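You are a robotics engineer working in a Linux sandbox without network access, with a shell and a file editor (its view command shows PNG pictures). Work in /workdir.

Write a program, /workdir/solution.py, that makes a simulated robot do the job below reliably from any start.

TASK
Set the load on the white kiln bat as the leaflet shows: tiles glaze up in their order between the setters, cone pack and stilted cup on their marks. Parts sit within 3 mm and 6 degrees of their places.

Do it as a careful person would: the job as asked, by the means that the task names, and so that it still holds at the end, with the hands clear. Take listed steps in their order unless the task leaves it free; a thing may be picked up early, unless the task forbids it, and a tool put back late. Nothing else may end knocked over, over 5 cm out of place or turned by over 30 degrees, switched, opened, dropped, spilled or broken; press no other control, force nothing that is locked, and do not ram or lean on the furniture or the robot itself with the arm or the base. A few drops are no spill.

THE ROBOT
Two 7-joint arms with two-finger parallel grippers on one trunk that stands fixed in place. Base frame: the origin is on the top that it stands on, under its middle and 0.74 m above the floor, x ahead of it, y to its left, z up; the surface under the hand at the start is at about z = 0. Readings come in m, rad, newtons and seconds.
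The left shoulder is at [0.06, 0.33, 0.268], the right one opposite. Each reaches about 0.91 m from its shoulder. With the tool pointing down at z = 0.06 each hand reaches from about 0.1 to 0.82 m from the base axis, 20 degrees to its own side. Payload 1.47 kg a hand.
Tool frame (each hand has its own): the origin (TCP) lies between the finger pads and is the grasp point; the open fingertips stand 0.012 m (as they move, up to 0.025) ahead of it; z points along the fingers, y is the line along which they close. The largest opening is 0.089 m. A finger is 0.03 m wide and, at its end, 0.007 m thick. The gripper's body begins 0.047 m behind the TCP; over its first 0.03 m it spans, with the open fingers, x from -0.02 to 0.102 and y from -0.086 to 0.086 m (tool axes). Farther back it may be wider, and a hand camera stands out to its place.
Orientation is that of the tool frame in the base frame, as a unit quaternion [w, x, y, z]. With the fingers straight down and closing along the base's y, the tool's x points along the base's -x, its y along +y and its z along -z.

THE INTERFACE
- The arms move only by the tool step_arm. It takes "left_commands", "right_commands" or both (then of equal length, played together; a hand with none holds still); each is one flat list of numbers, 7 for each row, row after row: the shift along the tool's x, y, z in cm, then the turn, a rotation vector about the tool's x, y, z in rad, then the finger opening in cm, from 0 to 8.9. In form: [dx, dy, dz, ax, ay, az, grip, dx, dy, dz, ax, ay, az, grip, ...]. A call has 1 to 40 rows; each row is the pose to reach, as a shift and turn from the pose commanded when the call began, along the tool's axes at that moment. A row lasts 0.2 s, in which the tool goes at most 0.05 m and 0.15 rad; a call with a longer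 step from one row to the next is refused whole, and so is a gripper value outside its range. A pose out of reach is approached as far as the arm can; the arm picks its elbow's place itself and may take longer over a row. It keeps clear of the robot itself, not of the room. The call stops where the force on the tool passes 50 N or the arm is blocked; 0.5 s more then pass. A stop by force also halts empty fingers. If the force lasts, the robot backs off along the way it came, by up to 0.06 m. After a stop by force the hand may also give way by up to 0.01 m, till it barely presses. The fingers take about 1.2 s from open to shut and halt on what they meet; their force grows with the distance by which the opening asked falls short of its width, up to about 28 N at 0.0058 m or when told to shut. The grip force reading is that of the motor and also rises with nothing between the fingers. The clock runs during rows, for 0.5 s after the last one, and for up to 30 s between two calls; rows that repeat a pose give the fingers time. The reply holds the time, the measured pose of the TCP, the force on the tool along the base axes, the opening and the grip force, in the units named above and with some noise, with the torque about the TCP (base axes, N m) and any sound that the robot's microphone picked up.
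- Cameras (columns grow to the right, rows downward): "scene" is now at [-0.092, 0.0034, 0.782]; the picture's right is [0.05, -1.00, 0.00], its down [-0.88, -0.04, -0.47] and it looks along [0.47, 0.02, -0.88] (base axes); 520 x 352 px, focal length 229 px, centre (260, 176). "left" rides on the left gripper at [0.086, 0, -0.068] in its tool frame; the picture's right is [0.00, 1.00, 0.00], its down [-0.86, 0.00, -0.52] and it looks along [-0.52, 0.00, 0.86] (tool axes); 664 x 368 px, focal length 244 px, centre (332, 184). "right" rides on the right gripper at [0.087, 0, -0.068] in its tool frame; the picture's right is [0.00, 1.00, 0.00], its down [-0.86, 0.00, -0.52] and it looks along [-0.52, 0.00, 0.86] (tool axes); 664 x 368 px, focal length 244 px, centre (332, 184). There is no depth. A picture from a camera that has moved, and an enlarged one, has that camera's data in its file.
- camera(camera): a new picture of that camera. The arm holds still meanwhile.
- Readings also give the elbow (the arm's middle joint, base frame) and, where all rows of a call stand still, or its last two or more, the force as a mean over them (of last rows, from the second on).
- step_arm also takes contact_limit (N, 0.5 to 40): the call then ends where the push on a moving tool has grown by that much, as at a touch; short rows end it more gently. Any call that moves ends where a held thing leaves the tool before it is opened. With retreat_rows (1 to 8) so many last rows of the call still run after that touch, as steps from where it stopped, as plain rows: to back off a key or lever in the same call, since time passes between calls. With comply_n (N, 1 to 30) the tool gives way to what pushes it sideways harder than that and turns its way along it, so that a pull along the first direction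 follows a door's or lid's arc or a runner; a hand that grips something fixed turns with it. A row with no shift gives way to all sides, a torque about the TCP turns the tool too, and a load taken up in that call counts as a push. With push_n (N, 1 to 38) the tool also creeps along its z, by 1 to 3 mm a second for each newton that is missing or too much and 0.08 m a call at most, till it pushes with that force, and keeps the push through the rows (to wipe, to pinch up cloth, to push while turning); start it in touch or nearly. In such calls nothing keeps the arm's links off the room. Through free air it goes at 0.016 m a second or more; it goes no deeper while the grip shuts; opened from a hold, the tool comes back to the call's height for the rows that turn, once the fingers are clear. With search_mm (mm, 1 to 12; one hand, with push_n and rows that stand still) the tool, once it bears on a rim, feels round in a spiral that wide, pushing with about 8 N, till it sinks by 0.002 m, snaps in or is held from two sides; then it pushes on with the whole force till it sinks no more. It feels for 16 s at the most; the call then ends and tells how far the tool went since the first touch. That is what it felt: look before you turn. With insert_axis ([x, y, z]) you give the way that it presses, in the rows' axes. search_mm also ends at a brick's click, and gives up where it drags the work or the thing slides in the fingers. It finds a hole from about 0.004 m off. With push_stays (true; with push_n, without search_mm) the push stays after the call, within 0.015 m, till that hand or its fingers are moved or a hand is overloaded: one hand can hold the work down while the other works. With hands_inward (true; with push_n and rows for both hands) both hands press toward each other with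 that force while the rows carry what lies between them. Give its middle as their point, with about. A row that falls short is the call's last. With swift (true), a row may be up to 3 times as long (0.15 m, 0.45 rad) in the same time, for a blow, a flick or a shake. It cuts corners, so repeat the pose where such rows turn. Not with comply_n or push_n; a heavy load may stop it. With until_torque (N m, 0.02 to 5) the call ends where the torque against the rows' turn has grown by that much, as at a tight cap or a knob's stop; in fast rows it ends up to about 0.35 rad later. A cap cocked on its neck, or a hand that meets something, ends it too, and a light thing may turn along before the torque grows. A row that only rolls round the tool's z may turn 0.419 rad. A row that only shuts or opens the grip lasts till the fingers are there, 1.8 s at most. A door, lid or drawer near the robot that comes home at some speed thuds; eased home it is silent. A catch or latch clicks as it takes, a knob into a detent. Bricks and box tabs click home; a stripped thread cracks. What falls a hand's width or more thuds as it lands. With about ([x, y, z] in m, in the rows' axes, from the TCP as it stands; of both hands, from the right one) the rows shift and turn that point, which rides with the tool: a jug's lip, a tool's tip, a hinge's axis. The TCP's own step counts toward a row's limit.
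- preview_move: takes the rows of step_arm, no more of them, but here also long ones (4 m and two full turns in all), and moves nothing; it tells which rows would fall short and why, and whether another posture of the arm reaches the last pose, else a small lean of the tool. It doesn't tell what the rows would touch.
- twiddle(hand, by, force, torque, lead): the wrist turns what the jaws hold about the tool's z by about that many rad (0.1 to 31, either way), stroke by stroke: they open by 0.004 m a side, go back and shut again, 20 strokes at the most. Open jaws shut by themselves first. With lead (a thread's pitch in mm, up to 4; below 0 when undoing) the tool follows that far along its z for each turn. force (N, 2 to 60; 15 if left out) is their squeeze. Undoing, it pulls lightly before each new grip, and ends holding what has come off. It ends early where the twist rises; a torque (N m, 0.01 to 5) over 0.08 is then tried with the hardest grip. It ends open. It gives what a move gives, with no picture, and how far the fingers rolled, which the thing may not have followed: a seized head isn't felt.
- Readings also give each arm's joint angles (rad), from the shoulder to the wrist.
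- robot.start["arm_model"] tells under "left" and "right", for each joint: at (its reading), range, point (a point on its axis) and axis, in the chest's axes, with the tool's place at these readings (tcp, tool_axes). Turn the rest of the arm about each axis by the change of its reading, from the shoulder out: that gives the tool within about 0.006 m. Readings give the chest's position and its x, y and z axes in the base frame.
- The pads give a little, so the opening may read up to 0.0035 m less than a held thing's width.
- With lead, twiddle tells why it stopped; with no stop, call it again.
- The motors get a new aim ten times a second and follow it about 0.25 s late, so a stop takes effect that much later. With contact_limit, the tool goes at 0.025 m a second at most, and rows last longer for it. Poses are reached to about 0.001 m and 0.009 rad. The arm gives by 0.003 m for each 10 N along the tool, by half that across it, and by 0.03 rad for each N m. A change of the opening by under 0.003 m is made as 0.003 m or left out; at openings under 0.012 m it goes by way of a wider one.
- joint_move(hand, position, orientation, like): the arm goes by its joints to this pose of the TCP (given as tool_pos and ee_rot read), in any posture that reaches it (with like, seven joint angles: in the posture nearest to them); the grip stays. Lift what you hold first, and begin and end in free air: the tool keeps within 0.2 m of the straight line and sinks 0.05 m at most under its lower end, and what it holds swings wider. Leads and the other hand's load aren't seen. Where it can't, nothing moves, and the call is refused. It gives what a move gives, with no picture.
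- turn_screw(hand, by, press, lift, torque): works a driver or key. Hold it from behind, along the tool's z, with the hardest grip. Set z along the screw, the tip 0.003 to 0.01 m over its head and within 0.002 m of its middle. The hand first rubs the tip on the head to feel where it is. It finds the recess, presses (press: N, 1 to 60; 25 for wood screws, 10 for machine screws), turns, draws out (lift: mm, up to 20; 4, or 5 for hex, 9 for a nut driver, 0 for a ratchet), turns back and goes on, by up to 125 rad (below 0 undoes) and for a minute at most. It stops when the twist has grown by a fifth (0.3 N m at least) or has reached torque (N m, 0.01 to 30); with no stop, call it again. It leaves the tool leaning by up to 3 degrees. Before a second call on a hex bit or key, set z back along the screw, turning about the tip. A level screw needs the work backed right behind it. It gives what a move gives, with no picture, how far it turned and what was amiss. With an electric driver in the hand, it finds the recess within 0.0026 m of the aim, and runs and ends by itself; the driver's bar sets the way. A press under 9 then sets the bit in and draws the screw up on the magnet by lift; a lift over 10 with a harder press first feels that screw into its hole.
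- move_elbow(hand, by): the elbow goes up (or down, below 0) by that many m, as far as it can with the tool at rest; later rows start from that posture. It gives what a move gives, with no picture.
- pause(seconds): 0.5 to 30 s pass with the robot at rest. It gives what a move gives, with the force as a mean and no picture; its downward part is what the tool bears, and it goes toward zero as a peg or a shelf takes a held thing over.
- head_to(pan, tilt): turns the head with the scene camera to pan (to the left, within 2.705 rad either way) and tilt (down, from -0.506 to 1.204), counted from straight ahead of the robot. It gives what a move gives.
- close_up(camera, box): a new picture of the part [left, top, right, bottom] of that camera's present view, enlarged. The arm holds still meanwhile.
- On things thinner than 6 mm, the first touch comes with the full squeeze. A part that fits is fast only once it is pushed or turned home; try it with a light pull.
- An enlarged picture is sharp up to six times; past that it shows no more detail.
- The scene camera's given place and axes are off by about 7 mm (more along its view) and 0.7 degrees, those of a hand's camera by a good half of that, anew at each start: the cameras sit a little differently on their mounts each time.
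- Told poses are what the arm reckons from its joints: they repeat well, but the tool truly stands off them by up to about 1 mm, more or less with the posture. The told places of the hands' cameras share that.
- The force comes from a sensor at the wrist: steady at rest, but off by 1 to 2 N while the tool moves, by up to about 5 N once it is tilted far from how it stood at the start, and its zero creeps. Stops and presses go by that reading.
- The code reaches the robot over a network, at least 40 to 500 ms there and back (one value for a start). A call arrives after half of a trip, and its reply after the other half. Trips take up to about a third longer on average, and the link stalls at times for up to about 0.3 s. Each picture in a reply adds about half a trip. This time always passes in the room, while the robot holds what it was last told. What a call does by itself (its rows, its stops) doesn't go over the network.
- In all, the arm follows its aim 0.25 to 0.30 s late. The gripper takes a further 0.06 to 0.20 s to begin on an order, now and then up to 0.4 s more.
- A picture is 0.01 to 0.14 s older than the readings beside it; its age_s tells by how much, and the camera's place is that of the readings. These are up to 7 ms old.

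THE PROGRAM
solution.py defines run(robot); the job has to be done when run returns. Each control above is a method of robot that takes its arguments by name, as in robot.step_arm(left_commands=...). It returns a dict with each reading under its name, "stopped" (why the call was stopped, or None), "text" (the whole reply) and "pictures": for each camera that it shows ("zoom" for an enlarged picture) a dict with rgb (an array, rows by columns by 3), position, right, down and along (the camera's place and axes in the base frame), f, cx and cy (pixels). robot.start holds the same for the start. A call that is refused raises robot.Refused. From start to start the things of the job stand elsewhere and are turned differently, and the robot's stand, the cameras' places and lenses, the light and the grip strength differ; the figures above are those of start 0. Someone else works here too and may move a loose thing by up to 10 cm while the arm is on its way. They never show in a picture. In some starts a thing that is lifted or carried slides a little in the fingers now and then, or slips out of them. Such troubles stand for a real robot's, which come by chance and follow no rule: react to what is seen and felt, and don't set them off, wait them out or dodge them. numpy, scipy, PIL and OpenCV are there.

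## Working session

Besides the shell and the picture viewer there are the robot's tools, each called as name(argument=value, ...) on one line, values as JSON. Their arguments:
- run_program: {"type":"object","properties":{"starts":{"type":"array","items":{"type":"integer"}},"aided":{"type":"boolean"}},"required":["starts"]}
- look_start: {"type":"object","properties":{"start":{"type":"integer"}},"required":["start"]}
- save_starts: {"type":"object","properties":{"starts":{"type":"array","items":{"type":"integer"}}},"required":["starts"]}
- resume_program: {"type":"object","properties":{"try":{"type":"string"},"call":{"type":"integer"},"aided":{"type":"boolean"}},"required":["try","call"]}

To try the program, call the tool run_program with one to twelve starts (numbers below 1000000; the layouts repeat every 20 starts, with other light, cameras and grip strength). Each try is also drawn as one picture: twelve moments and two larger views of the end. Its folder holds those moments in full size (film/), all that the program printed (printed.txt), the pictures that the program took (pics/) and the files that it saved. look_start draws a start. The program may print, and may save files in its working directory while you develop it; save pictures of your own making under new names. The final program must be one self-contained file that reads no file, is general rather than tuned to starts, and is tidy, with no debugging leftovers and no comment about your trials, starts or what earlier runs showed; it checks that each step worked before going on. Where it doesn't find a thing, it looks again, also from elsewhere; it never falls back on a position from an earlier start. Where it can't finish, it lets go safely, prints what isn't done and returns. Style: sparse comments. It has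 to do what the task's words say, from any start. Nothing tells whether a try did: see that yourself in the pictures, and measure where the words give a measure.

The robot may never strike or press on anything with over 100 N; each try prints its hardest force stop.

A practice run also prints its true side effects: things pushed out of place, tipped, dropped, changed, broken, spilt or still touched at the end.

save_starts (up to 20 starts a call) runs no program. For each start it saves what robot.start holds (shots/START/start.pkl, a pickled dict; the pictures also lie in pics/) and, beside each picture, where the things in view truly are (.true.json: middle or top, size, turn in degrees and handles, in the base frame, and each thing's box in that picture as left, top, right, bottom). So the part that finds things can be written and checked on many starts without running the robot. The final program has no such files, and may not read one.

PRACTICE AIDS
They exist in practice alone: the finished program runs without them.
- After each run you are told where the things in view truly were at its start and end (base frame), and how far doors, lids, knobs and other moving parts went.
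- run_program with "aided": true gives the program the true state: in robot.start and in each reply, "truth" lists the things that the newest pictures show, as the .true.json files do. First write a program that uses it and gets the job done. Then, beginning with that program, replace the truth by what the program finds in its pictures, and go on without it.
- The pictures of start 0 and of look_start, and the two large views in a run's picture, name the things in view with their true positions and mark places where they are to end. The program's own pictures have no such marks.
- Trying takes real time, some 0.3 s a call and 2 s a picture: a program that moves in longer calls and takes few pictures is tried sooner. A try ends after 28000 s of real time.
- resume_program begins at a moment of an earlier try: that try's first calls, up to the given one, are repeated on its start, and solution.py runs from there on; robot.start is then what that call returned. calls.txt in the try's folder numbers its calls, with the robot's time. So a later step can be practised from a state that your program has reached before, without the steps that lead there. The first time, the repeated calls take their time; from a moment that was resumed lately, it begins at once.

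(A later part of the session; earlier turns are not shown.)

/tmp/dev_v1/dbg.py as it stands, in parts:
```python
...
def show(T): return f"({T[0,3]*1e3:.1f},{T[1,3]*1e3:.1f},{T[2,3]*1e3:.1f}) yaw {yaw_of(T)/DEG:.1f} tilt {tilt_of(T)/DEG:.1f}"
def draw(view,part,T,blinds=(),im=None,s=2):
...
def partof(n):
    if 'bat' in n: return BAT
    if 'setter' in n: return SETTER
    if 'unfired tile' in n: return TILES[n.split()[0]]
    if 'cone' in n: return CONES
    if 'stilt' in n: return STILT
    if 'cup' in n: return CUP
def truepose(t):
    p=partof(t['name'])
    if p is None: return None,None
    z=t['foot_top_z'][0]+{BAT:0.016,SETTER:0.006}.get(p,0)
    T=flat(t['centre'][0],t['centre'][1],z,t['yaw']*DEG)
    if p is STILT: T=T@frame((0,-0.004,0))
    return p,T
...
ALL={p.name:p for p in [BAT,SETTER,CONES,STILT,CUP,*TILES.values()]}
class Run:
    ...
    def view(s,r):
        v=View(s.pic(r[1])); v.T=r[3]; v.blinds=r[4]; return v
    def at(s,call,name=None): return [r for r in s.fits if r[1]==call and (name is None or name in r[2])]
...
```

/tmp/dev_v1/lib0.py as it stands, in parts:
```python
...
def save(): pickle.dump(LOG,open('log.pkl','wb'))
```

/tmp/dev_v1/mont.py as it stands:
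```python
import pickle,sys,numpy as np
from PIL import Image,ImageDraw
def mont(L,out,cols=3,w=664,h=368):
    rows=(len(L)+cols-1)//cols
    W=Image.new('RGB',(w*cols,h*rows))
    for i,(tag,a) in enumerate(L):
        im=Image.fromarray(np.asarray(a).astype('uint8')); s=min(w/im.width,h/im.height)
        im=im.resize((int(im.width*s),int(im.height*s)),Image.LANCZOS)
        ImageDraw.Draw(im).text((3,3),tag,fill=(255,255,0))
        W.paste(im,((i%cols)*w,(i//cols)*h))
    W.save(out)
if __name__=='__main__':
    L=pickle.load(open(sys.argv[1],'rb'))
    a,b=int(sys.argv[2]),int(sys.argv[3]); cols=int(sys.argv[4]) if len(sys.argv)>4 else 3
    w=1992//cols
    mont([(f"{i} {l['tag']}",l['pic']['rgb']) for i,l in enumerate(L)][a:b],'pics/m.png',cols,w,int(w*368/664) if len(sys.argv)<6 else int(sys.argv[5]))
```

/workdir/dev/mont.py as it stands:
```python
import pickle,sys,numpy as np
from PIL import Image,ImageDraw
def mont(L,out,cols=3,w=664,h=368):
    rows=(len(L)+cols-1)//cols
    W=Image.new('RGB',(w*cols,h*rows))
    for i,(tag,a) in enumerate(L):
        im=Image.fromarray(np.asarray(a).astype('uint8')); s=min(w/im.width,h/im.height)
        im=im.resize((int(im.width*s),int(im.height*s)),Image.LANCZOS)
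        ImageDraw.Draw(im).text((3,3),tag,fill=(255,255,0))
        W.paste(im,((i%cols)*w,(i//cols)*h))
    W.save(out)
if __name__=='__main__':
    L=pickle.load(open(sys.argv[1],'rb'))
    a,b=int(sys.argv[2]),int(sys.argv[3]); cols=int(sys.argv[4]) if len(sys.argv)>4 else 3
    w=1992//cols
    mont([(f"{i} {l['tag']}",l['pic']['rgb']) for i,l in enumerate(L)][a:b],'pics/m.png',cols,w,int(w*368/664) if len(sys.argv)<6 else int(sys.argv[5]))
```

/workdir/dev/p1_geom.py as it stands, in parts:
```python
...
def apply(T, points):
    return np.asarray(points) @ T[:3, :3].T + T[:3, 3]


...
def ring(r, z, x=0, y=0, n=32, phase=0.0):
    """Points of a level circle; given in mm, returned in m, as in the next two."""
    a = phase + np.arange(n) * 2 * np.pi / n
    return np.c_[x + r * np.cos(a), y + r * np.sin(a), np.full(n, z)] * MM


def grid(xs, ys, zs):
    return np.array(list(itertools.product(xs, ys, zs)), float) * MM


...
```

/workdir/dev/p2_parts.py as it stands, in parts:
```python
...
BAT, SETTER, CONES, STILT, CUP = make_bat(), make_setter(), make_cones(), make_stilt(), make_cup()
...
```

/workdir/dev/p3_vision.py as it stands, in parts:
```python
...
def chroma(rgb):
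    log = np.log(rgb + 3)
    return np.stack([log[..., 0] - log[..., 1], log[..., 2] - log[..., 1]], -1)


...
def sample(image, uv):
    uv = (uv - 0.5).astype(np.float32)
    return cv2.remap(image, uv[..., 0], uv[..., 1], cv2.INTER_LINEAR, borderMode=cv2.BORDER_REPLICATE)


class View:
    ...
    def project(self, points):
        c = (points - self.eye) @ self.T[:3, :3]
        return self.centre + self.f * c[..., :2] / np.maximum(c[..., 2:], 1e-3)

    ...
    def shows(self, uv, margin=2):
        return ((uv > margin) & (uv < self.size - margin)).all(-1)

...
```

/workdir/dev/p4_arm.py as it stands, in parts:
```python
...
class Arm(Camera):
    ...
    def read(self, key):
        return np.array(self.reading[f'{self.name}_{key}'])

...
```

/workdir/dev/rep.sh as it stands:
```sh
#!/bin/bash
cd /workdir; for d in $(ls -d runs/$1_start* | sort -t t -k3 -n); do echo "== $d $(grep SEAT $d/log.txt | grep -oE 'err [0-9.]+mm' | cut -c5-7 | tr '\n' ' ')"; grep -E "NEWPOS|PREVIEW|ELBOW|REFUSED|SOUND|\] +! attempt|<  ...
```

```bash
cd /workdir; head -50 runs/012_start31/log.txt | cut -c1-220; ls runs/012_start31/pics | head -30; cat dev/dbg.py
```

```text
[  1    5.4] l 24r->(350.7,574.7,320.0 y-51.6 t0.0) lag[0.2, -0.9, 0.3, 0.0, 0.1, 0.1] gap88.7 F[0.1, -0.2, -0.1]   [0.2, -0.5, -0.8, 2.1, -0.3, 1.4, -1.3]
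[  2   10.9] r 24r->(350.7,-574.9,320.0 y51.6 t0.0) lag[-0.4, -0.0, -0.3, 0.0, 0.0, 0.1] gap88.7 F[0.3, -0.1, -0.2]   [0.5, -0.6, -0.9, 2.1, -0.5, 1.5, -1.2]
[  2   10.9] > find_bat_and_leaflet
[  5   10.9] < find_bat_and_leaflet [blue yellow green pink] kiln bat(227.0,6.0,28.0 y-88.2 t0.0) leaf(443.7,46.1,0.0 y2.8 t0.0) 
[  5   10.9] > calibrate left
[  6   18.1]   l 28r->(261.6,11.2,170.0 y-171.6 t0.0) lag[-0.2, -0.7, -0.1, 0.1, 0.4, -0.1] gap88.7 F[0.1, 0.0, 0.2]   [1.2, -0.2, -0.2, 2.5, -0.0, 0.9, -2.0]
[  7   18.1]   < sight_bat  q0.22 
[  8   24.2]   l 26r->(227.0,6.0,200.0 y-62.7 t20.1) lag[-0.4, 0.3, -0.0, 0.0, -0.0, 0.2] gap88.7 F[0.1, 0.0, 0.1]   [0.9, -0.6, 0.2, 2.8, 0.2, 0.6, -0.1]
[  9   24.2]   < sight_bat  q0.08 
[ 10   26.9]   l 9r->(210.9,37.2,150.0 y-62.7 t0.0) lag[-0.1, -0.3, 0.2, 0.3, 0.3, -0.2] gap88.7 F[0.3, 0.1, 0.2]   
[ 11   26.9]   < sight_bat  q0.09 
[ 12   32.4]   l 23r->(202.7,-19.2,160.0 y46.1 t0.0) lag[0.3, -0.1, 0.7, 0.5, -0.0, 0.3] gap88.7 F[0.2, 0.2, 0.1]   [0.5, -0.3, 0.6, 2.5, 0.2, 0.9, 1.8]
[ 13   32.4]   < sight_bat  q0.07 
[ 13   32.4] ! calibrate Mishap('the views of the bat do not agree')
[ 13   32.4] > recover
[ 14   35.1]   l 9r->(202.8,-18.9,219.3 y45.8 t0.5) lag[-0.4, -0.1, -0.3, -0.0, 0.0, -0.0] gap88.7 F[0.2, 0.0, 0.0]   
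[ 14   35.1] > calibrate left
[ 16   44.4]   l 40r->(261.6,11.2,170.0 y-171.6 t0.0) lag[-0.1, 0.1, 0.1, 0.0, 0.0, 0.0] gap88.7 F[0.1, 0.1, 0.1]   [1.0, -0.2, 0.0, 2.5, 0.0, 0.9, -2.0]
[ 17   44.4]   < sight_bat  q0.22 
[ 18   50.5]   l 26r->(227.0,6.0,200.0 y-62.7 t20.1) lag[0.0, 0.3, -0.1, -0.1, -0.0, 0.2] gap88.7 F[0.1, 0.1, 0.1]   [0.8, -0.6, 0.3, 2.8, 0.3, 0.6, -0.3]
[ 19   50.5]   < sight_bat  q0.08 
[ 20   53.2]   l 9r->(210.9,37.2,150.0 y-62.7 t0.0) lag[0.2, -0.2, 0.3, -0.1, -0.1, -0.1] gap88.7 F[0.2, 0.0, 0.2]   
[ 21   53.2]   < sight_bat  q0.11 
[ 22   58.7]   l 23r->(202.7,-19.2,160.0 y46.1 t0.0) lag[-0.1, 0.4, -0.4, 0.1, 0.2, -0.1] gap88.7 F[0.2, 0.2, 0.2]   [0.3, -0.3, 0.8, 2.5, 0.3, 0.9, 1.8]
[ 23   58.7]   < sight_bat  q0.08 
[ 23   58.7] ! calibrate Mishap('the views of the bat do not agree')
[ 23   58.7] > recover
[ 24   61.4]   l 9r->(202.9,-19.5,220.4 y46.3 t0.2) lag[0.0, -0.7, 0.5, -0.1, -0.0, 0.1] gap88.7 F[0.1, 0.1, -0.1]   
[ 24   61.4] > calibrate left
[ 26   70.7]   l 40r->(261.6,11.2,170.0 y-171.6 t0.0) lag[0.5, -0.3, -1.2, 0.2, -0.2, -0.4] gap88.7 F[0.3, 0.0, 0.0]   [0.8, -0.2, 0.2, 2.5, 0.1, 0.9, -2.0]
[ 27   70.7]   < sight_bat  q0.22 
[ 28   76.8]   l 26r->(227.0,6.0,200.0 y-62.7 t20.1) lag[0.0, -0.4, 0.4, -0.4, -0.1, -0.0] gap88.7 F[0.2, 0.1, 0.1]   [0.6, -0.6, 0.5, 2.7, 0.5, 0.7, -0.4]
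[ 29   76.8]   < sight_bat  q0.08 
[ 30   79.5]   l 9r->(210.9,37.2,150.0 y-62.7 t0.0) lag[-0.0, -0.7, -0.2, -0.1, 0.1, 0.2] gap88.7 F[0.0, -0.1, 0.0]   
[ 31   79.5]   < sight_bat  q0.15 
[ 32   85.0]   l 23r->(202.7,-19.2,160.0 y46.1 t0.0) lag[-0.4, 0.4, 0.0, 0.1, 0.2, -0.1] gap88.7 F[0.0, 0.2, 0.1]   [0.1, -0.4, 1.0, 2.5, 0.4, 1.0, 1.7]
[ 33   85.0]   < sight_bat  q0.08 
[ 33   85.0] ! calibrate Mishap('the views of the bat do not agree')
[ 33   85.0] > recover
[ 34   87.6]   l 8r->(202.7,-19.7,220.0 y46.3 t0.2) lag[-0.3, -0.7, 0.2, -0.1, -0.0, 0.1] gap88.7 F[0.3, 0.0, 0.0]   
[ 34   87.6] > calibrate left
[ 36   96.8]   l 40r->(261.6,11.2,170.0 y-171.6 t0.0) lag[0.0, -0.2, -0.7, 0.2, -0.2, -0.2] gap88.7 F[0.2, 0.1, 0.2]   [0.7, -0.2, 0.3, 2.5, 0.1, 0.9, -2.1]
[ 37   96.8]   < sight_bat  q0.23 
[ 38  103.0]   l 26r->(227.0,6.0,200.0 y-62.7 t20.1) lag[0.1, -0.0, 0.6, 0.3, -0.0, -0.0] gap88.7 F[0.2, 0.2, 0.3]   [0.5, -0.7, 0.6, 2.7, 0.6, 0.7, -0.4]
[ 39  103.0]   < sight_bat  q0.09 
[ 40  105.7]   l 9r->(210.9,37.2,150.0 y-62.7 t0.0) lag[-0.5, 0.1, 0.0, -0.4, -0.2, 0.0] gap88.7 F[0.2, 0.2, 0.1]   
[ 41  105.7]   < sight_bat  q0.11 
[ 42  111.2]   l 23r->(202.7,-19.2,160.0 y46.1 t0.0) lag[-0.0, 0.9, 0.0, -0.0, 0.1, 0.2] gap88.7 F[0.3, 0.2, 0.1]   [-0.0, -0.6, 1.2, 2.4, 0.6, 1.0, 1.5]
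[ 43  111.2]   < sight_bat  q0.08 
[ 43  111.2] ! calibrate Mishap('the views of the bat do not agree')
000_left.json
000_left.png
000_right.json
000_right.png
000_scene.json
000_scene.png
005_scene.json
005_scene.png
006_zoom.json
006_zoom.png
007_zoom.json
007_zoom.png
010_left.json
010_left.png
013_left.json
013_left.png
015_left.json
015_left.png
018_left.json
018_left.png
023_left.json
023_left.png
026_left.json
026_left.png
028_left.json
028_left.png
031_left.json
031_left.png
036_left.json
036_left.png
import sys,pickle,json,glob,os,time
sys.path.insert(0,'/workdir/dev')
exec(''.join(open(f).read() for f in sorted(glob.glob('/workdir/dev/p[0-9]_*.py'))))
from mont import mont
np.set_printoptions(precision=2,suppress=True,linewidth=200)
def show(T): return f"({T[0,3]*1e3:.1f},{T[1,3]*1e3:.1f},{T[2,3]*1e3:.1f}) yaw {yaw_of(T)/DEG:.1f} tilt {tilt_of(T)/DEG:.1f}"
def draw(view,part,T,blinds=(),im=None,s=2):
    if im is None: im=cv2.resize(np.clip(view.rgb,0,255).astype('uint8'),None,fx=s,fy=s,interpolation=cv2.INTER_CUBIC)
    tight=max(0.45*MM/view.pixel(T),1.0)
    f=match(view,part,T,2*tight,blinds,False)
    if not f: return im
    P,n,e,sure,main=f; uv=view.project(apply(T,P)); r=((uv-e)*n).sum(1)
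    for a,rr,su in zip(uv,r,sure):
        cv2.circle(im,(int(a[0]*s*16-8),int(a[1]*s*16-8)),20,(0,255,0) if abs(rr)<tight and su>.3 else (255,0,0),-1,cv2.LINE_AA,4)
    return im
def partof(n):
    if 'bat' in n: return BAT
    if 'setter' in n: return SETTER
    if 'unfired tile' in n: return TILES[n.split()[0]]
    if 'cone' in n: return CONES
    if 'stilt' in n: return STILT
    if 'cup' in n: return CUP
def truepose(t):
    p=partof(t['name'])
    if p is None: return None,None
    z=t['foot_top_z'][0]+{BAT:0.016,SETTER:0.006}.get(p,0)
    T=flat(t['centre'][0],t['centre'][1],z,t['yaw']*DEG)
    if p is STILT: T=T@frame((0,-0.004,0))
    return p,T
def loadpic(path):
    from PIL import Image
    d=json.load(open(path[:-4]+'.json')); d['rgb']=np.array(Image.open(path).convert('RGB')); return d
ALL={p.name:p for p in [BAT,SETTER,CONES,STILT,CUP,*TILES.values()]}
class Run:
    def __init__(s,d):
        s.d=d=glob.glob(f'/workdir/runs/{d}*')[0]; s.rec=pickle.load(open(d+'/rec.pkl','rb'))
        s.files=sorted(f for f in glob.glob(d+'/pics/*.png') if not os.path.basename(f).startswith('000'))
        calls=[l for l in open(d+'/calls.txt') if l.strip()]
        s.piccalls=[i+1 for i,l in enumerate([l for l in calls if l.strip()[0].isdigit()]) if 'camera' in l or 'close_up' in l]
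        s.fits=[r for r in s.rec if r[0]=='fit']
    def pic(s,call): return loadpic(s.files[s.piccalls.index(call)])
    def view(s,r):
        v=View(s.pic(r[1])); v.T=r[3]; v.blinds=r[4]; return v
    def at(s,call,name=None): return [r for r in s.fits if r[1]==call and (name is None or name in r[2])]
    def truth(s,call): return [r for r in s.rec if r[0]=='truth' and r[1]<=call][-1][2]
def crop(im,view,part,T,s=2,pad=20):
    uv=view.project(apply(T,part.corners))*s; lo=np.maximum(uv.min(0).astype(int)-pad,0); hi=uv.max(0).astype(int)+pad
    return im[lo[1]:hi[1],lo[0]:hi[0]]
```

```bash
cd /workdir; dev/rep.sh 012 130 | grep -v PREVIEW; grep -n -A40 "> review" runs/012_start39/log.txt | cut -c1-240 | head -70
```

```text
== runs/012_start20 0.4 0.7 0.1 0.9 0.5 0.5 0.4 0.3 0.2 0.3 1.0 0.5 0.5 
== runs/012_start21 0.4 0.9 0.2 0.5 0.3 1.0 0.9 0.0 0.7 0.2 1.2 0.1 0.5 
[ 47  108.3]     < refresh  green tile(386.2,148.7,12.0 y6.1 t0.0)+10 
== runs/012_start27 0.6 0.3 0.8 0.6 0.1 0.3 0.4 0.2 0.6 0.5 0.8 0.2 0.0 
[ 51  128.3]     < refresh  pink tile(381.5,64.3,12.0 y0.5 t0.0)+12 
== runs/012_start31 
== runs/012_start34 0.4 0.8 0.2 0.8 0.7 0.2 0.4 1.1 0.8 1.5 0.7 0.9 2.1 
== runs/012_start35 0.5 0.5 0.2 0.3 0.3 1.2 1.0 0.7 1.2 0.3 1.2 0.7 0.6 
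== runs/012_start36 0.6 0.7 0.7 0.2 0.2 0.8 0.3 0.4 0.8 0.6 0.6 0.3 1.0 
[ 95  181.6]     < refresh  pink tile(427.5,89.4,12.0 y4.4 t0.0)+10 
== runs/012_start37 0.4 0.6 0.6 0.8 0.7 0.2 0.6 1.6 1.2 0.3 0.8 1.6 0.4 
[ 53  114.7] ! attempt Mishap('it slipped out of the fingers')
== runs/012_start38 0.6 1.1 0.5 1.2 1.0 1.0 0.8 0.3 0.7 0.5 0.8 0.5 1.0 
[ 32   94.8]   r 22r->(238.5,-60.0,240.0 y-40.4 t0.0) lag[-216.7, -276.1, -0.4, 0.3, 0.3, -113.4] gap88.8 F[0.1, 0.2, 0.0]  STOP i
[ 37  108.5]   ELBOW joint_move [-0.7, -0.3, -0.0, 2.0, -0.0, 1.5, -1.6] None
[ 48  133.1] ! attempt Mishap('it slipped out of the fingers')
[ 93  224.5]   < lower False  
[165  351.9] ! attempt Mishap('it slipped out of the fingers')
== runs/012_start39 0.3 1.3 0.4 0.3 0.3 0.6 0.3 1.3 0.3 0.6 0.3 0.6 1.3 0.7 
[133  296.0]     < refresh  pink tile(427.8,75.4,12.0 y2.9 t0.0)+13 
252:[200  437.5] > review
253-[201  441.6]   r 9r->(268.2,8.6,240.0 y-37.6 t0.0) lag[0.1, -0.8, 0.6, 0.2, 0.3, 0.1] gap66.8 F[0.7, 0.2, 0.2]   
254-[202  441.6]     < sight_bat (290.2,20.4,28.0 y-86.6 t0.0) q0.97 
255-[203  441.6]     < measure  pink tile(285.9,76.5,133.8 y-86.8 t1.7)q0.93,0.81,0.82 
256-[203  441.6]   ! inspect Mishap('the pink tile sits 2.7 mm and 1.7 degrees off')
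257-[203  441.6] ! review Mishap('the pink tile sits 2.7 mm and 1.7 degrees off')
258-[203  441.6] > recover
259-[203  441.6] > attempt pink tile step
260-[203  441.6]   > approach pink tile(285.9,76.5,133.8 y-86.8 t1.7) (286.9,75.3,136.0 y-86.6 t0.0)
261-[205  449.7]     r 27r->(285.7,75.8,218.4 y93.2 t1.7) lag[-0.1, -0.6, 0.3, 0.2, -0.3, 0.1] gap66.8 F[1.0, 0.2, 0.6]   [2.7, 0.2, -1.7, 2.1, 0.2, 1.1, -0.7]
262-[207  449.7]     < measure  pink tile(286.9,75.5,136.0 y-86.6 t0.0)q0.88,0.55,0.89 
263-[207  449.7]   < approach plan(right c0.0 G(0.0,0.0,24.6 y0.0 t0.0) o[66. 66.] 180->180)  
264-[208  449.7]     < sight_bat (290.4,20.4,28.0 y-86.5 t0.0) q0.98 
265-[209  449.7]     < measure  pink tile(286.9,75.6,136.0 y-86.6 t0.0)q0.95,0.90,0.89 
266-[209  449.7]   < inspect  SEAT pink tile(-55.3,-0.1,108.0 y-0.0 t0.0) err 0.3mm 0.0deg 
267-[209  449.7] < attempt True  
268:[209  449.7] > review
269-[210  458.5]   r 26r->(268.4,8.8,240.0 y-37.6 t0.0) lag[0.6, 0.0, 0.1, 0.3, -0.2, -0.0] gap66.8 F[0.1, 0.2, 0.6]   [2.7, 0.9, -2.0, 2.2, 0.8, 1.4, 1.0]
270-[211  458.5]     < sight_bat (290.3,20.5,28.0 y-86.6 t0.0) q0.98 
271-[212  458.5]     < measure  pink tile(287.4,74.9,136.0 y-86.5 t0.0)q0.91,0.91,0.90 
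272-[213  458.5]     < measure  cone pack(330.7,-46.5,28.0 y-86.8 t0.0)q0.99,0.92,0.98,0.98 
273-[214  458.5]     < measure  cup(271.0,-49.3,43.0 y-56.6 t0.0)q0.98,0.98 
274-[214  458.5]   < inspect  SEAT pink tile(-54.5,0.3,108.0 y0.1 t0.0) err 0.6mm 0.1deg SEAT cone pack(69.2,36.3,0.0 y-0.2 t0.0) err 1.3mm 0.2deg SEAT cup(68.5,-23.5,15.0 y30.0 t0.0) err 0.7mm 0.0deg 
275-[214  458.5] < review True  
276-[215  467.9] r 28r->(350.7,-574.8,320.0 y51.6 t0.0) lag[0.9, 0.6, -2.6, 0.1, -0.3, -0.0] gap66.8 F[0.6, 0.3, 0.9]   [1.9, 0.4, -2.7, 2.1, 0.2, 1.4, -1.8]
```

```bash
cd /workdir; cat > /tmp/a.py <<'E'
exec(open('/workdir/dev/dbg.py').read())
R=Run('012_start31')
ims=[]
for c in (4,7,9,11):
    rs=R.at(c,'bat')
    for r in rs: print(c,show(r[5]),'->',show(r[-1][0]),round(r[-1][1],2))
    if not rs: continue
    v=R.view(rs[0])
    ims.append(draw(v,BAT,rs[0][-1][0],s=1))
from PIL import Image
H=max(i.shape[0] for i in ims); W=max(i.shape[1] for i in ims)
out=np.zeros((2*H,2*W,3),'uint8')
for k,i in enumerate(ims): out[k//2*H:k//2*H+i.shape[0],k%2*W:k%2*W+i.shape[1]]=i
Image.fromarray(out).save('/tmp/o.png')
E
python3 /tmp/a.py; sed -n 1,60p runs/012_start38/log.txt | cut -c1-200 | sed -n 18,50p
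```

```text
4 (226.0,6.0,28.0) yaw -88.9 tilt 0.0 -> (227.0,6.0,19.5) yaw -88.2 tilt 0.0 0.99
4 (212.0,10.0,28.0) yaw -80.1 tilt 0.0 -> (226.9,6.1,19.6) yaw -88.2 tilt 0.0 0.99
4 (240.0,0.0,28.0) yaw -99.6 tilt 0.0 -> (239.1,0.9,22.7) yaw -99.5 tilt 0.0 0.32
7 (227.0,6.0,28.0) yaw -88.2 tilt 0.0 -> (224.6,10.7,31.1) yaw -89.3 tilt 0.1 0.22
9 (227.0,6.0,28.0) yaw -88.2 tilt 0.0 -> (230.9,4.1,30.2) yaw -88.1 tilt 0.6 0.08
11 (227.0,6.0,28.0) yaw -88.2 tilt 0.0 -> (229.3,7.2,29.5) yaw -84.2 tilt 4.4 0.09
[ 17   53.6]   < sight_bat (235.4,121.1,27.3 y-88.1 t0.5) q1.00 
[ 18   60.0]   r 26r->(235.4,121.1,200.0 y68.8 t20.1) lag[0.1, -0.0, 0.8, 0.1, 0.1, -0.1] gap88.8 F[-0.6, 0.3, -0.8]   [0.6, -0.1, 0.6, 2.4, 0.1, 0.5, -0.1]
[ 19   60.0]   < sight_bat (230.0,116.3,27.0 y-88.1 t0.5) q0.99 
[ 20   63.0]   r 9r->(217.5,83.5,150.0 y69.2 t0.0) lag[-0.2, -0.3, -0.1, -0.1, 0.3, -0.0] gap88.8 F[0.1, 0.4, -0.1]   
[ 21   63.0]   < sight_bat (231.1,116.8,27.5 y-88.2 t0.4) q0.99 
[ 22   68.7]   r 23r->(204.2,139.1,160.0 y-39.8 t0.0) lag[0.3, -0.2, 0.1, -0.3, 0.1, -0.0] gap88.8 F[0.3, 0.1, -0.1]   [0.8, 0.2, 0.5, 2.1, -0.1, 0.9, 2.0]
[ 23   68.7]   < sight_bat (227.6,122.8,27.6 y-88.2 t0.6) q1.00 
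[ 23   68.7] < calibrate True [-1.3, -1.7, -1.9, 0.5, 0.2, -0.2]kiln bat(231.3,120.6,28.0 y-87.9 t0.0)q1.00,0.99,0.99,1.00 
[ 24   77.5] r 38r->(350.9,-574.7,320.0 y51.6 t0.0) lag[-0.3, 0.2, 1.0, 0.3, -0.0, 0.1] gap88.8 F[0.2, 0.4, -0.3]   [-0.0, -0.4, -0.6, 2.1, -0.2, 1.4, -1.4]
[ 25   77.5] < align_scene  [4.4, -3.3, 6.2, 0.0, -0.2, -0.3](488.5,213.5,0.0 y1.6 t0.0) 
[ 25   77.5] > hunt
[ 30   93.3]   r 49r->(252.5,291.9,240.0 y72.8 t0.0) lag[-1.2, 0.3, -0.4, -0.1, 0.3, -0.2] gap88.8 F[0.1, 0.2, 0.0]   [1.2, 0.7, 0.2, 1.1, -0.1, 1.4, 0.1]
[ 32   94.8]   r 22r->(238.5,-60.0,240.0 y-40.4 t0.0) lag[-216.7, -276.1, -0.4, 0.3, 0.3, -113.4] gap88.8 F[0.1, 0.2, 0.0]  STOP it fell short [1.2, 0.7, 0.2, 1.1, -0.1, 1.4, 0.1]
[ 34   99.9]   r 19r->(234.3,133.6,240.0 y-25.7 t0.0) lag[-0.0, 1.0, -0.6, -0.2, -0.2, 0.2] gap88.8 F[0.3, 0.3, -0.1]   [1.2, 0.1, 0.0, 1.9, 0.0, 1.2, 1.7]
[ 36  103.9]   r 13r->(233.8,132.7,360.0 y-25.9 t0.3) lag[-0.1, 0.2, -0.1, -0.0, -0.0, -0.0] gap88.8 F[0.2, 0.5, 0.0]   
[ 37  108.5]   ELBOW joint_move [-0.7, -0.3, -0.0, 2.0, -0.0, 1.5, -1.6] None
[ 38  112.0]   l 14r->(373.1,350.5,240.0 y-93.4 t0.0) lag[0.6, 0.7, 0.0, -0.2, 0.3, -0.0] gap88.8 F[-0.2, 0.0, 0.2]   
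[ 39  112.0] < hunt  [blue tile(375.9,6.2,20.0 y1.8 t0.0) setter(224.3,-119.6,18.0 y97.1 t0.0) yellow tile(372.7,86.0,20.0 y2.1 t0.0) green tile(367.2,245.9,20.0 y2.3 t0.0) pink tile(378.8,167.9,12.0 
[ 39  112.0] > attempt blue tile step
[ 39  112.0]   > approach blue tile(375.9,6.2,20.0 y1.8 t0.0) (229.3,175.6,28.0 y-87.9 t0.0)
[ 40  116.3]     l 14r->(350.9,574.9,320.0 y-51.6 t0.0) lag[0.1, -0.4, -1.5, 0.2, -0.1, 0.2] gap88.8 F[-0.1, -0.4, 0.0]   
[ 42  123.3]     r 30r->(375.9,6.2,104.6 y91.8 t0.0) lag[-0.6, -0.7, 2.0, -0.1, -0.2, -0.2] gap66.0 F[0.4, 0.4, 0.3]   [0.1, 0.2, 0.8, 2.2, -0.2, 0.8, -0.6]
[ 44  123.3]     < measure  blue tile(375.8,6.6,20.0 y2.1 t0.0)q0.99,0.99,0.99,0.51,0.48 
[ 44  123.3]   < approach plan(right c0.0 G(0.0,0.0,24.6 y0.0 t0.0) o[66. 66.] 90->180)  
[ 45  128.6]     r 17r->(375.8,6.6,44.6 y92.1 t0.0) lag[-0.0, 0.4, 0.3, -0.0, 0.2, 0.2] gap66.0 F[0.1, 0.3, 0.1] {'contact_limit': 5}  [0.1, 0.4, 0.7, 2.3, -0.4, 0.6, -0.5]
[ 46  130.9]     r 2r->(376.2,6.6,44.3 y91.9 t0.2) lag[0.1, 0.0, -0.2, -0.0, 0.0, 0.0] gap50.0 F[-0.1, 0.3, 0.3]   
[ 48  133.1]     r 6r->(376.2,6.7,64.5 y91.9 t0.2) lag[0.0, -0.3, 0.2, -0.0, 0.0, 0.0] gap41.6 F[0.3, 0.2, -0.2]  STOP stopped in row 6 (right hand): the held thing left the tool; the commanded pose i
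[ 48  133.1]   ! pick Mishap('it slipped out of the fingers')
[ 48  133.1] ! attempt Mishap('it slipped out of the fingers')
[ 48  133.1] > recover
[ 49  134.7]   r 2r->(375.9,6.7,64.3 y91.9 t0.2) lag[-0.0, -0.0, 0.1, -0.1, 0.1, -0.0] gap55.6 F[0.4, 0.3, -0.2]   
[ 50  137.2]   r 9r->(375.9,6.7,124.2 y91.9 t0.3) lag[0.3, 0.3, -0.3, 0.0, -0.0, -0.0] gap55.6 F[0.4, 0.4, 0.2]   
[ 50  137.2] > attempt blue tile step
```

View /tmp/o.png

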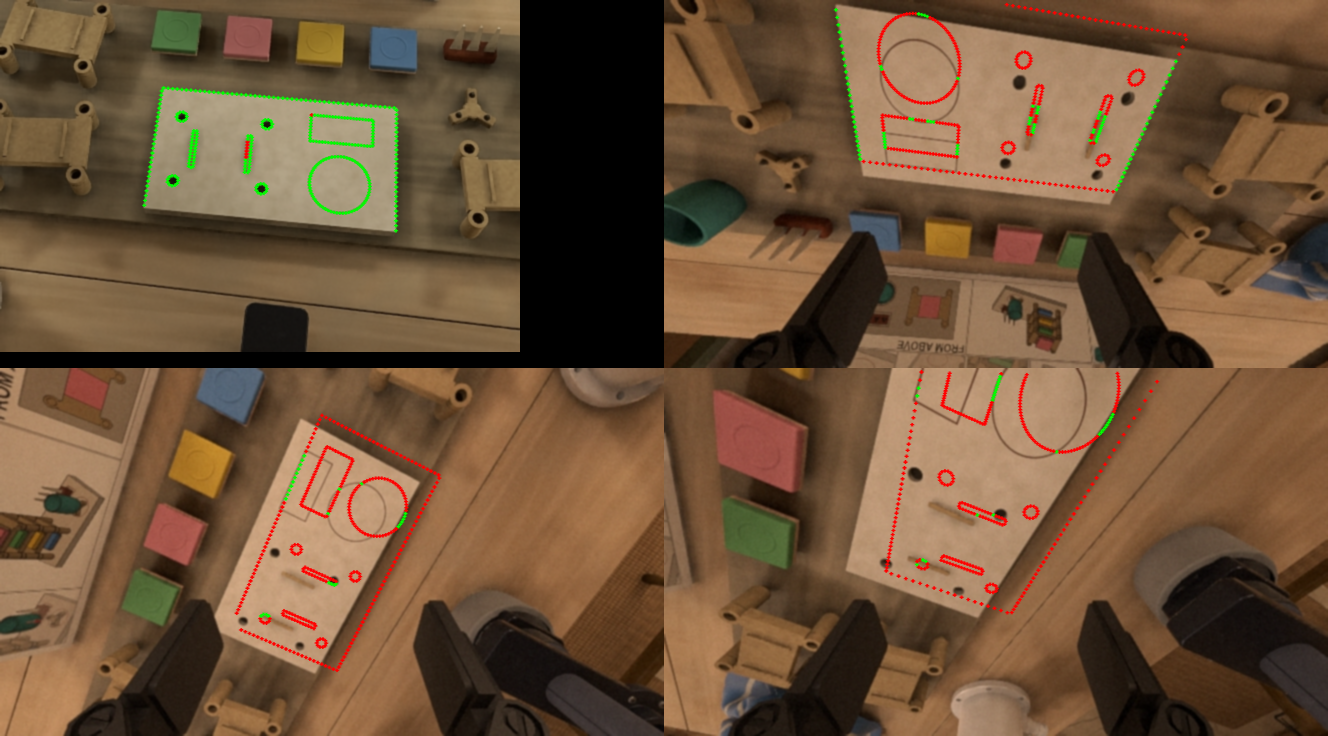

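save_starts(starts=[100,101,102,103,104,105,106,107,108,109,110,111,112,113,114,115,116,117,118,119])

```text
shots/100: start.pkl, pics/000_scene.true.json, pics/000_right.true.json, pics/000_left.true.json
shots/101: start.pkl, pics/000_scene.true.json, pics/000_right.true.json, pics/000_left.true.json
shots/102: start.pkl, pics/000_scene.true.json, pics/000_right.true.json, pics/000_left.true.json
shots/103: start.pkl, pics/000_scene.true.json, pics/000_right.true.json, pics/000_left.true.json
shots/104: start.pkl, pics/000_scene.true.json, pics/000_right.true.json, pics/000_left.true.json
shots/105: start.pkl, pics/000_scene.true.json, pics/000_right.true.json, pics/000_left.true.json
shots/106: start.pkl, pics/000_scene.true.json, pics/000_right.true.json, pics/000_left.true.json
shots/107: start.pkl, pics/000_scene.true.json, pics/000_right.true.json, pics/000_left.true.json
shots/108: start.pkl, pics/000_scene.true.json, pics/000_right.true.json, pics/000_left.true.json
shots/109: start.pkl, pics/000_scene.true.json, pics/000_right.true.json, pics/000_left.true.json
shots/110: start.pkl, pics/000_scene.true.json, pics/000_right.true.json, pics/000_left.true.json
shots/111: start.pkl, pics/000_scene.true.json, pics/000_right.true.json, pics/000_left.true.json
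shots/112: start.pkl, pics/000_scene.true.json, pics/000_right.true.json, pics/000_left.true.json
shots/113: start.pkl, pics/000_scene.true.json, pics/000_right.true.json, pics/000_left.true.json
shots/114: start.pkl, pics/000_scene.true.json, pics/000_right.true.json, pics/000_left.true.json
shots/115: start.pkl, pics/000_scene.true.json, pics/000_right.true.json, pics/000_left.true.json
shots/116: start.pkl, pics/000_scene.true.json, pics/000_right.true.json, pics/000_left.true.json
shots/117: start.pkl, pics/000_scene.true.json, pics/000_right.true.json, pics/000_left.true.json
shots/118: start.pkl, pics/000_scene.true.json, pics/000_right.true.json, pics/000_left.true.json
shots/119: start.pkl, pics/000_scene.true.json, pics/000_right.true.json, pics/000_left.true.json
```

save_starts(starts=[120,121,122,123,124,125,126,127,128,129,130,131,132,133,134,135,136,137,138,139])

```text
shots/120: start.pkl, pics/000_scene.true.json, pics/000_right.true.json, pics/000_left.true.json
shots/121: start.pkl, pics/000_scene.true.json, pics/000_right.true.json, pics/000_left.true.json
shots/122: start.pkl, pics/000_scene.true.json, pics/000_right.true.json, pics/000_left.true.json
shots/123: start.pkl, pics/000_scene.true.json, pics/000_right.true.json, pics/000_left.true.json
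shots/124: start.pkl, pics/000_scene.true.json, pics/000_right.true.json, pics/000_left.true.json
shots/125: start.pkl, pics/000_scene.true.json, pics/000_right.true.json, pics/000_left.true.json
shots/126: start.pkl, pics/000_scene.true.json, pics/000_right.true.json, pics/000_left.true.json
shots/127: start.pkl, pics/000_scene.true.json, pics/000_right.true.json, pics/000_left.true.json
shots/128: start.pkl, pics/000_scene.true.json, pics/000_right.true.json, pics/000_left.true.json
shots/129: start.pkl, pics/000_scene.true.json, pics/000_right.true.json, pics/000_left.true.json
shots/130: start.pkl, pics/000_scene.true.json, pics/000_right.true.json, pics/000_left.true.json
shots/131: start.pkl, pics/000_scene.true.json, pics/000_right.true.json, pics/000_left.true.json
shots/132: start.pkl, pics/000_scene.true.json, pics/000_right.true.json, pics/000_left.true.json
shots/133: start.pkl, pics/000_scene.true.json, pics/000_right.true.json, pics/000_left.true.json
shots/134: start.pkl, pics/000_scene.true.json, pics/000_right.true.json, pics/000_left.true.json
shots/135: start.pkl, pics/000_scene.true.json, pics/000_right.true.json, pics/000_left.true.json
shots/136: start.pkl, pics/000_scene.true.json, pics/000_right.true.json, pics/000_left.true.json
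shots/137: start.pkl, pics/000_scene.true.json, pics/000_right.true.json, pics/000_left.true.json
shots/138: start.pkl, pics/000_scene.true.json, pics/000_right.true.json, pics/000_left.true.json
shots/139: start.pkl, pics/000_scene.true.json, pics/000_right.true.json, pics/000_left.true.json
```

save_starts(starts=[140,141,142,143,144,145,146,147,148,149,150,151,152,153,154,155,156,157,158,31])

```text
shots/140: start.pkl, pics/000_scene.true.json, pics/000_right.true.json, pics/000_left.true.json
shots/141: start.pkl, pics/000_scene.true.json, pics/000_right.true.json, pics/000_left.true.json
shots/142: start.pkl, pics/000_scene.true.json, pics/000_right.true.json, pics/000_left.true.json
shots/143: start.pkl, pics/000_scene.true.json, pics/000_right.true.json, pics/000_left.true.json
shots/144: start.pkl, pics/000_scene.true.json, pics/000_right.true.json, pics/000_left.true.json
shots/145: start.pkl, pics/000_scene.true.json, pics/000_right.true.json, pics/000_left.true.json
shots/146: start.pkl, pics/000_scene.true.json, pics/000_right.true.json, pics/000_left.true.json
shots/147: start.pkl, pics/000_scene.true.json, pics/000_right.true.json, pics/000_left.true.json
shots/148: start.pkl, pics/000_scene.true.json, pics/000_right.true.json, pics/000_left.true.json
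shots/149: start.pkl, pics/000_scene.true.json, pics/000_right.true.json, pics/000_left.true.json
shots/150: start.pkl, pics/000_scene.true.json, pics/000_right.true.json, pics/000_left.true.json
shots/151: start.pkl, pics/000_scene.true.json, pics/000_right.true.json, pics/000_left.true.json
shots/152: start.pkl, pics/000_scene.true.json, pics/000_right.true.json, pics/000_left.true.json
shots/153: start.pkl, pics/000_scene.true.json, pics/000_right.true.json, pics/000_left.true.json
shots/154: start.pkl, pics/000_scene.true.json, pics/000_right.true.json, pics/000_left.true.json
shots/155: start.pkl, pics/000_scene.true.json, pics/000_right.true.json, pics/000_left.true.json
shots/156: start.pkl, pics/000_scene.true.json, pics/000_right.true.json, pics/000_left.true.json
shots/157: start.pkl, pics/000_scene.true.json, pics/000_right.true.json, pics/000_left.true.json
shots/158: start.pkl, pics/000_scene.true.json, pics/000_right.true.json, pics/000_left.true.json
shots/31: start.pkl, pics/000_scene.true.json, pics/000_right.true.json, pics/000_left.true.json
```

```bash
cd /workdir; ls shots | tr '\n' ' '; ls shots/100 shots/100/pics; cat dev/col.py | head -40; python3 -c "
import json;print(json.load(open('shots/100/pics/000_left.true.json')))" | cut -c1-600
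```

```text
0 1 10 100 101 102 103 104 105 106 107 108 109 11 110 111 112 113 114 115 116 117 118 119 12 120 121 122 123 124 125 126 127 128 129 13 130 131 132 133 134 135 136 137 138 139 14 140 141 142 143 144 145 146 147 148 149 15 150 151 152 153 154 155 156 157 158 16 17 18 19 2 3 31 4 5 6 7 8 9 shots/100:
pics
start.pkl

shots/100/pics:
000_left.json
000_left.png
000_left.true.json
000_right.json
000_right.png
000_right.true.json
000_scene.json
000_scene.png
000_scene.true.json
import sys; sys.path.insert(0,'dev')
from meas import *
import json
from collections import defaultdict
D=defaultdict(list)
tiles=[]
for s in range(20):
    d=pickle.load(open(f'shots/{s}/start.pkl','rb'))
    for c in ['left','right','scene']:
        p=d['pictures'][c]; th=json.load(open(f'shots/{s}/pics/000_{c}.true.json'))['things']
        for t in th:
            if 'yaw' not in t: continue
            n=t['name']; a=np.radians(t['yaw']); ex=np.array([np.cos(a),np.sin(a),0]); ey=np.array([-ex[1],ex[0],0]); C=np.array(t['centre'])
            if 'unfired tile' in n: X=C+[0,0,0.006]
            elif 'setter' in n: X=C+[0,0,0.019]
            elif 'bat' in n: X=C+[0,0,0.006]+0.01*ex+0.03*ey
            elif 'board' in n: X=C+[0,0,0.002]+0.04*ey
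            elif 'cup' in n: X=C+[0,0,0.0]
            else: continue
            if (X-p['position'])@p['along']<0.05: continue
            u,v=proj(p,X).astype(int); H,W=p['rgb'].shape[:2]
            if 3<u<W-3 and 3<v<H-3: D[n].append(np.median(p['rgb'][v-2:v+3,u-2:u+3].reshape(-1,3),0))
    im=np.vstack([d['pictures']['right']['rgb'][:200,100:560]])
    tiles.append(im)
for n,v in D.items():
    v=np.array(v); hsv=cv2.cvtColor((v/255).astype('float32')[None],cv2.COLOR_RGB2HSV)[0]
    hsv[:,0]=np.where(hsv[:,0]>300,hsv[:,0]-360,hsv[:,0])
    l=np.log(v+3); 
    q=lambda x:np.round(np.percentile(x,[2,10,50,90,98]),2)
    print(n,len(v),'H',q(hsv[:,0]),'S',q(hsv[:,1]),'V',q(hsv[:,2]),'\n    r-g',q(l[:,0]-l[:,1]),'b-g',q(l[:,2]-l[:,1]))
Image.fromarray(np.vstack([np.hstack(tiles[i*4:i*4+4]) for i in range(5)])).save('pics/m.png')
{'time_s': 0.0, 'things': [{'name': 'test kiln bat', 'centre': [0.257, 0.033, 0.022], 'size': [0.25, 0.136, 0.019], 'yaw': -92.0, 'tilt': 0, 'foot_top_z': [0.012, 0.031], 'box': [196, 0, 352, 6]}, {'name': 'blue unfired tile', 'centre': [0.393, -0.091, 0.026], 'size': [0.05, 0.05, 0.012], 'yaw': -92.0, 'tilt': 0, 'foot_top_z': [0.02, 0.032], 'box': [92, 50, 160, 101]}, {'name': 'tile setter', 'centre': [0.248, 0.274, 0.035], 'size': [0.109, 0.091, 0.045], 'yaw': -88.0, 'tilt': 0, 'foot_top_z': [0.012, 0.057]}, {'name': 'yellow unfired tile', 'centre': [0.395, -0.011, 0.026], 'size': [0.05, 0.0
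```

```bash
cd /workdir; cat > dev/t16.py <<'E'
exec(open('/workdir/dev/dbg.py').read())
rows={}
for d in sorted(glob.glob('shots/*')):
    s=os.path.basename(d); st=pickle.load(open(d+'/start.pkl','rb'))
    th={}
    for c in ('scene','left','right'):
        for t in json.load(open(f'{d}/pics/000_{c}.true.json'))['things']:
            if 'yaw' in t: th[t['name']]=t
    for c in ('scene','left','right'):
        v=View(st['pictures'][c]); r={}
        ab=chroma(v.rgb); L=v.rgb.mean(-1)
        r['all']=np.r_[np.median(ab[L>40],0),np.median(L)]
        for n,t in th.items():
            p=partof(n)
            if p is None or p in (STILT,): continue
            p,T=truepose(t)
            pts={BAT:grid(range(-100,101,10),range(-50,51,10),(0,)),SETTER:grid((-15,0,15),(-10,0,10),(36,)),CUP:ring(22,30),CONES:grid((-24,-9,9,24),(-5,5),(14,))}.get(p,grid((-10,0,10),(-10,0,10),(12,)))
            uv=v.project(apply(T,pts)); ok=v.shows(uv,3)
            if ok.sum()<6: continue
            px=sample(v.rgb,uv[ok][None])[0]
            r[p.name]=np.r_[np.median(chroma(px),0),np.median(px.mean(-1))]
        rows[s,c]=r
pickle.dump(rows,open('/tmp/col.pkl','wb'))
q=lambda x:np.round(np.percentile(x,[0,5,50,95,100]),2)
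for cs in (('scene',),('left','right')):
    print(cs)
    for n in ['all']+list(ALL):
        A=np.array([np.r_[r[n],r[n]-r['all']] for (s,c),r in rows.items() if c in cs and n in r])
        if len(A): print(f'{n:12s}',len(A),'rg',q(A[:,0]),'bg',q(A[:,1]),'L',q(A[:,2]),'| rel',q(A[:,3])[[1,2,3]],q(A[:,4])[[1,2,3]])
print(rows['31','left'],rows['31','scene'])
E
python3 dev/t16.py
```

```text
('scene',)
all          80 rg [0.06 0.11 0.17 0.2  0.22] bg [-0.34 -0.32 -0.29 -0.23 -0.19] L [ 85.41  95.57 111.98 130.15 147.84] | rel [0. 0. 0.] [0. 0. 0.]
kiln bat     80 rg [0.01 0.06 0.11 0.14 0.16] bg [-0.23 -0.21 -0.18 -0.13 -0.09] L [115.43 134.54 155.62 182.38 209.33] | rel [-0.07 -0.06 -0.05] [0.1  0.11 0.12]
setter       80 rg [0.12 0.17 0.22 0.26 0.27] bg [-0.45 -0.43 -0.4  -0.35 -0.31] L [ 79.57  92.12 109.12 130.21 145.92] | rel [0.04 0.05 0.06] [-0.14 -0.11 -0.1 ]
cone pack    80 rg [0.08 0.16 0.25 0.46 0.53] bg [-0.5  -0.48 -0.33 -0.26 -0.2 ] L [ 31.53  35.91  55.68  85.99 109.3 ] | rel [0.01 0.1  0.28] [-0.17 -0.04  0.02]
cup          80 rg [-0.58 -0.55 -0.46 -0.24 -0.02] bg [-0.31 -0.28 -0.21 -0.15 -0.14] L [30.66 34.21 43.47 59.6  70.8 ] | rel [-0.7  -0.63 -0.37] [0.03 0.07 0.11]
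blue tile    80 rg [-0.35 -0.31 -0.26 -0.18 -0.13] bg [0.12 0.15 0.21 0.26 0.27] L [ 66.02  78.15  93.21 113.49 143.11] | rel [-0.46 -0.43 -0.35] [0.44 0.5  0.52]
yellow tile  80 rg [0.15 0.19 0.24 0.29 0.3 ] bg [-1.07 -1.04 -0.98 -0.82 -0.77] L [ 76.24  86.87 105.48 128.67 164.63] | rel [0.06 0.08 0.09] [-0.74 -0.7  -0.54]
green tile   80 rg [-0.43 -0.39 -0.34 -0.25 -0.11] bg [-0.57 -0.56 -0.52 -0.46 -0.41] L [ 61.68  71.11  85.85 103.48 126.36] | rel [-0.53 -0.51 -0.41] [-0.25 -0.23 -0.19]
pink tile    80 rg [0.39 0.44 0.51 0.55 0.59] bg [-0.15 -0.09 -0.05 -0.    0.01] L [ 77.55  87.06 111.38 135.34 165.83] | rel [0.3  0.35 0.37] [0.19 0.24 0.25]
('left', 'right')
all          160 rg [-0.01  0.12  0.17  0.22  0.28] bg [-0.36 -0.34 -0.29 -0.25 -0.2 ] L [ 82.36  91.46 108.6  131.31 152.94] | rel [0. 0. 0.] [0. 0. 0.]
kiln bat     127 rg [-0.07  0.05  0.11  0.15  0.21] bg [-0.24 -0.21 -0.17 -0.13 -0.08] L [121.95 136.74 163.58 195.36 215.1 ] | rel [-0.08 -0.07 -0.06] [0.1  0.12 0.13]
setter       51 rg [0.12 0.16 0.22 0.24 0.25] bg [-0.44 -0.42 -0.4  -0.36 -0.34] L [ 91.53  99.14 116.37 139.92 144.48] | rel [0.03 0.04 0.06] [-0.12 -0.11 -0.09]
cone pack    154 rg [0.1  0.17 0.44 0.65 0.72] bg [-0.64 -0.56 -0.39 -0.25 -0.18] L [ 30.86  34.49  50.95  83.04 101.85] | rel [0.   0.27 0.47] [-0.25 -0.1   0.03]
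cup          127 rg [-0.81 -0.67 -0.54 -0.48 -0.39] bg [-0.24 -0.21 -0.16 -0.09 -0.03] L [20.49 34.27 47.22 65.21 91.17] | rel [-0.81 -0.71 -0.67] [0.1  0.14 0.17]
blue tile    157 rg [-0.48 -0.33 -0.28 -0.24 -0.17] bg [0.15 0.19 0.23 0.27 0.32] L [ 78.41  83.33 101.68 127.96 142.74] | rel [-0.47 -0.46 -0.44] [0.49 0.52 0.54]
yellow tile  156 rg [0.07 0.19 0.25 0.29 0.37] bg [-1.12 -1.08 -1.02 -0.97 -0.92] L [ 77.57  94.7  111.32 138.99 151.36] | rel [0.05 0.07 0.09] [-0.77 -0.72 -0.69]
green tile   153 rg [-0.55 -0.42 -0.36 -0.32 -0.24] bg [-0.63 -0.57 -0.53 -0.48 -0.43] L [ 64.19  77.94  91.83 111.08 123.08] | rel [-0.54 -0.53 -0.52] [-0.25 -0.23 -0.22]
pink tile    156 rg [0.35 0.47 0.53 0.57 0.65] bg [-0.12 -0.08 -0.04  0.    0.05] L [ 80.12 100.92 119.5  147.45 159.28] | rel [0.33 0.35 0.37] [0.23 0.26 0.27]
{'all': array([  0.28,  -0.36, 106.85], dtype=float32), 'kiln bat': array([  0.21,  -0.24, 160.59], dtype=float32), 'blue tile': array([ -0.17,   0.15, 102.08], dtype=float32), 'yellow tile': array([  0.37,  -1.12, 111.31], dtype=float32), 'green tile': array([-0.24, -0.63, 84.35], dtype=float32), 'pink tile': array([  0.65,  -0.12, 110.8 ], dtype=float32), 'cone pack': array([ 0.33, -0.34, 73.7 ], dtype=float32), 'cup': array([-0.39, -0.24, 51.98], dtype=float32)} {'all': array([  0.15,  -0.31, 103.58], dtype=float32), 'kiln bat': array([  0.09,  -0.2 , 142.16], dtype=float32), 'blue tile': array([-0.21,  0.15, 89.83], dtype=float32), 'setter': array([ 0.2 , -0.42, 96.06], dtype=float32), 'yellow tile': array([ 0.23, -0.84, 90.05], dtype=float32), 'green tile': array([-0.11, -0.49, 74.81], dtype=float32), 'pink tile': array([ 0.44, -0.15, 86.89], dtype=float32), 'cone pack': array([ 0.19, -0.33, 85.61], dtype=float32), 'cup': array([-0.39, -0.26, 50.49], dtype=float32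)}
```

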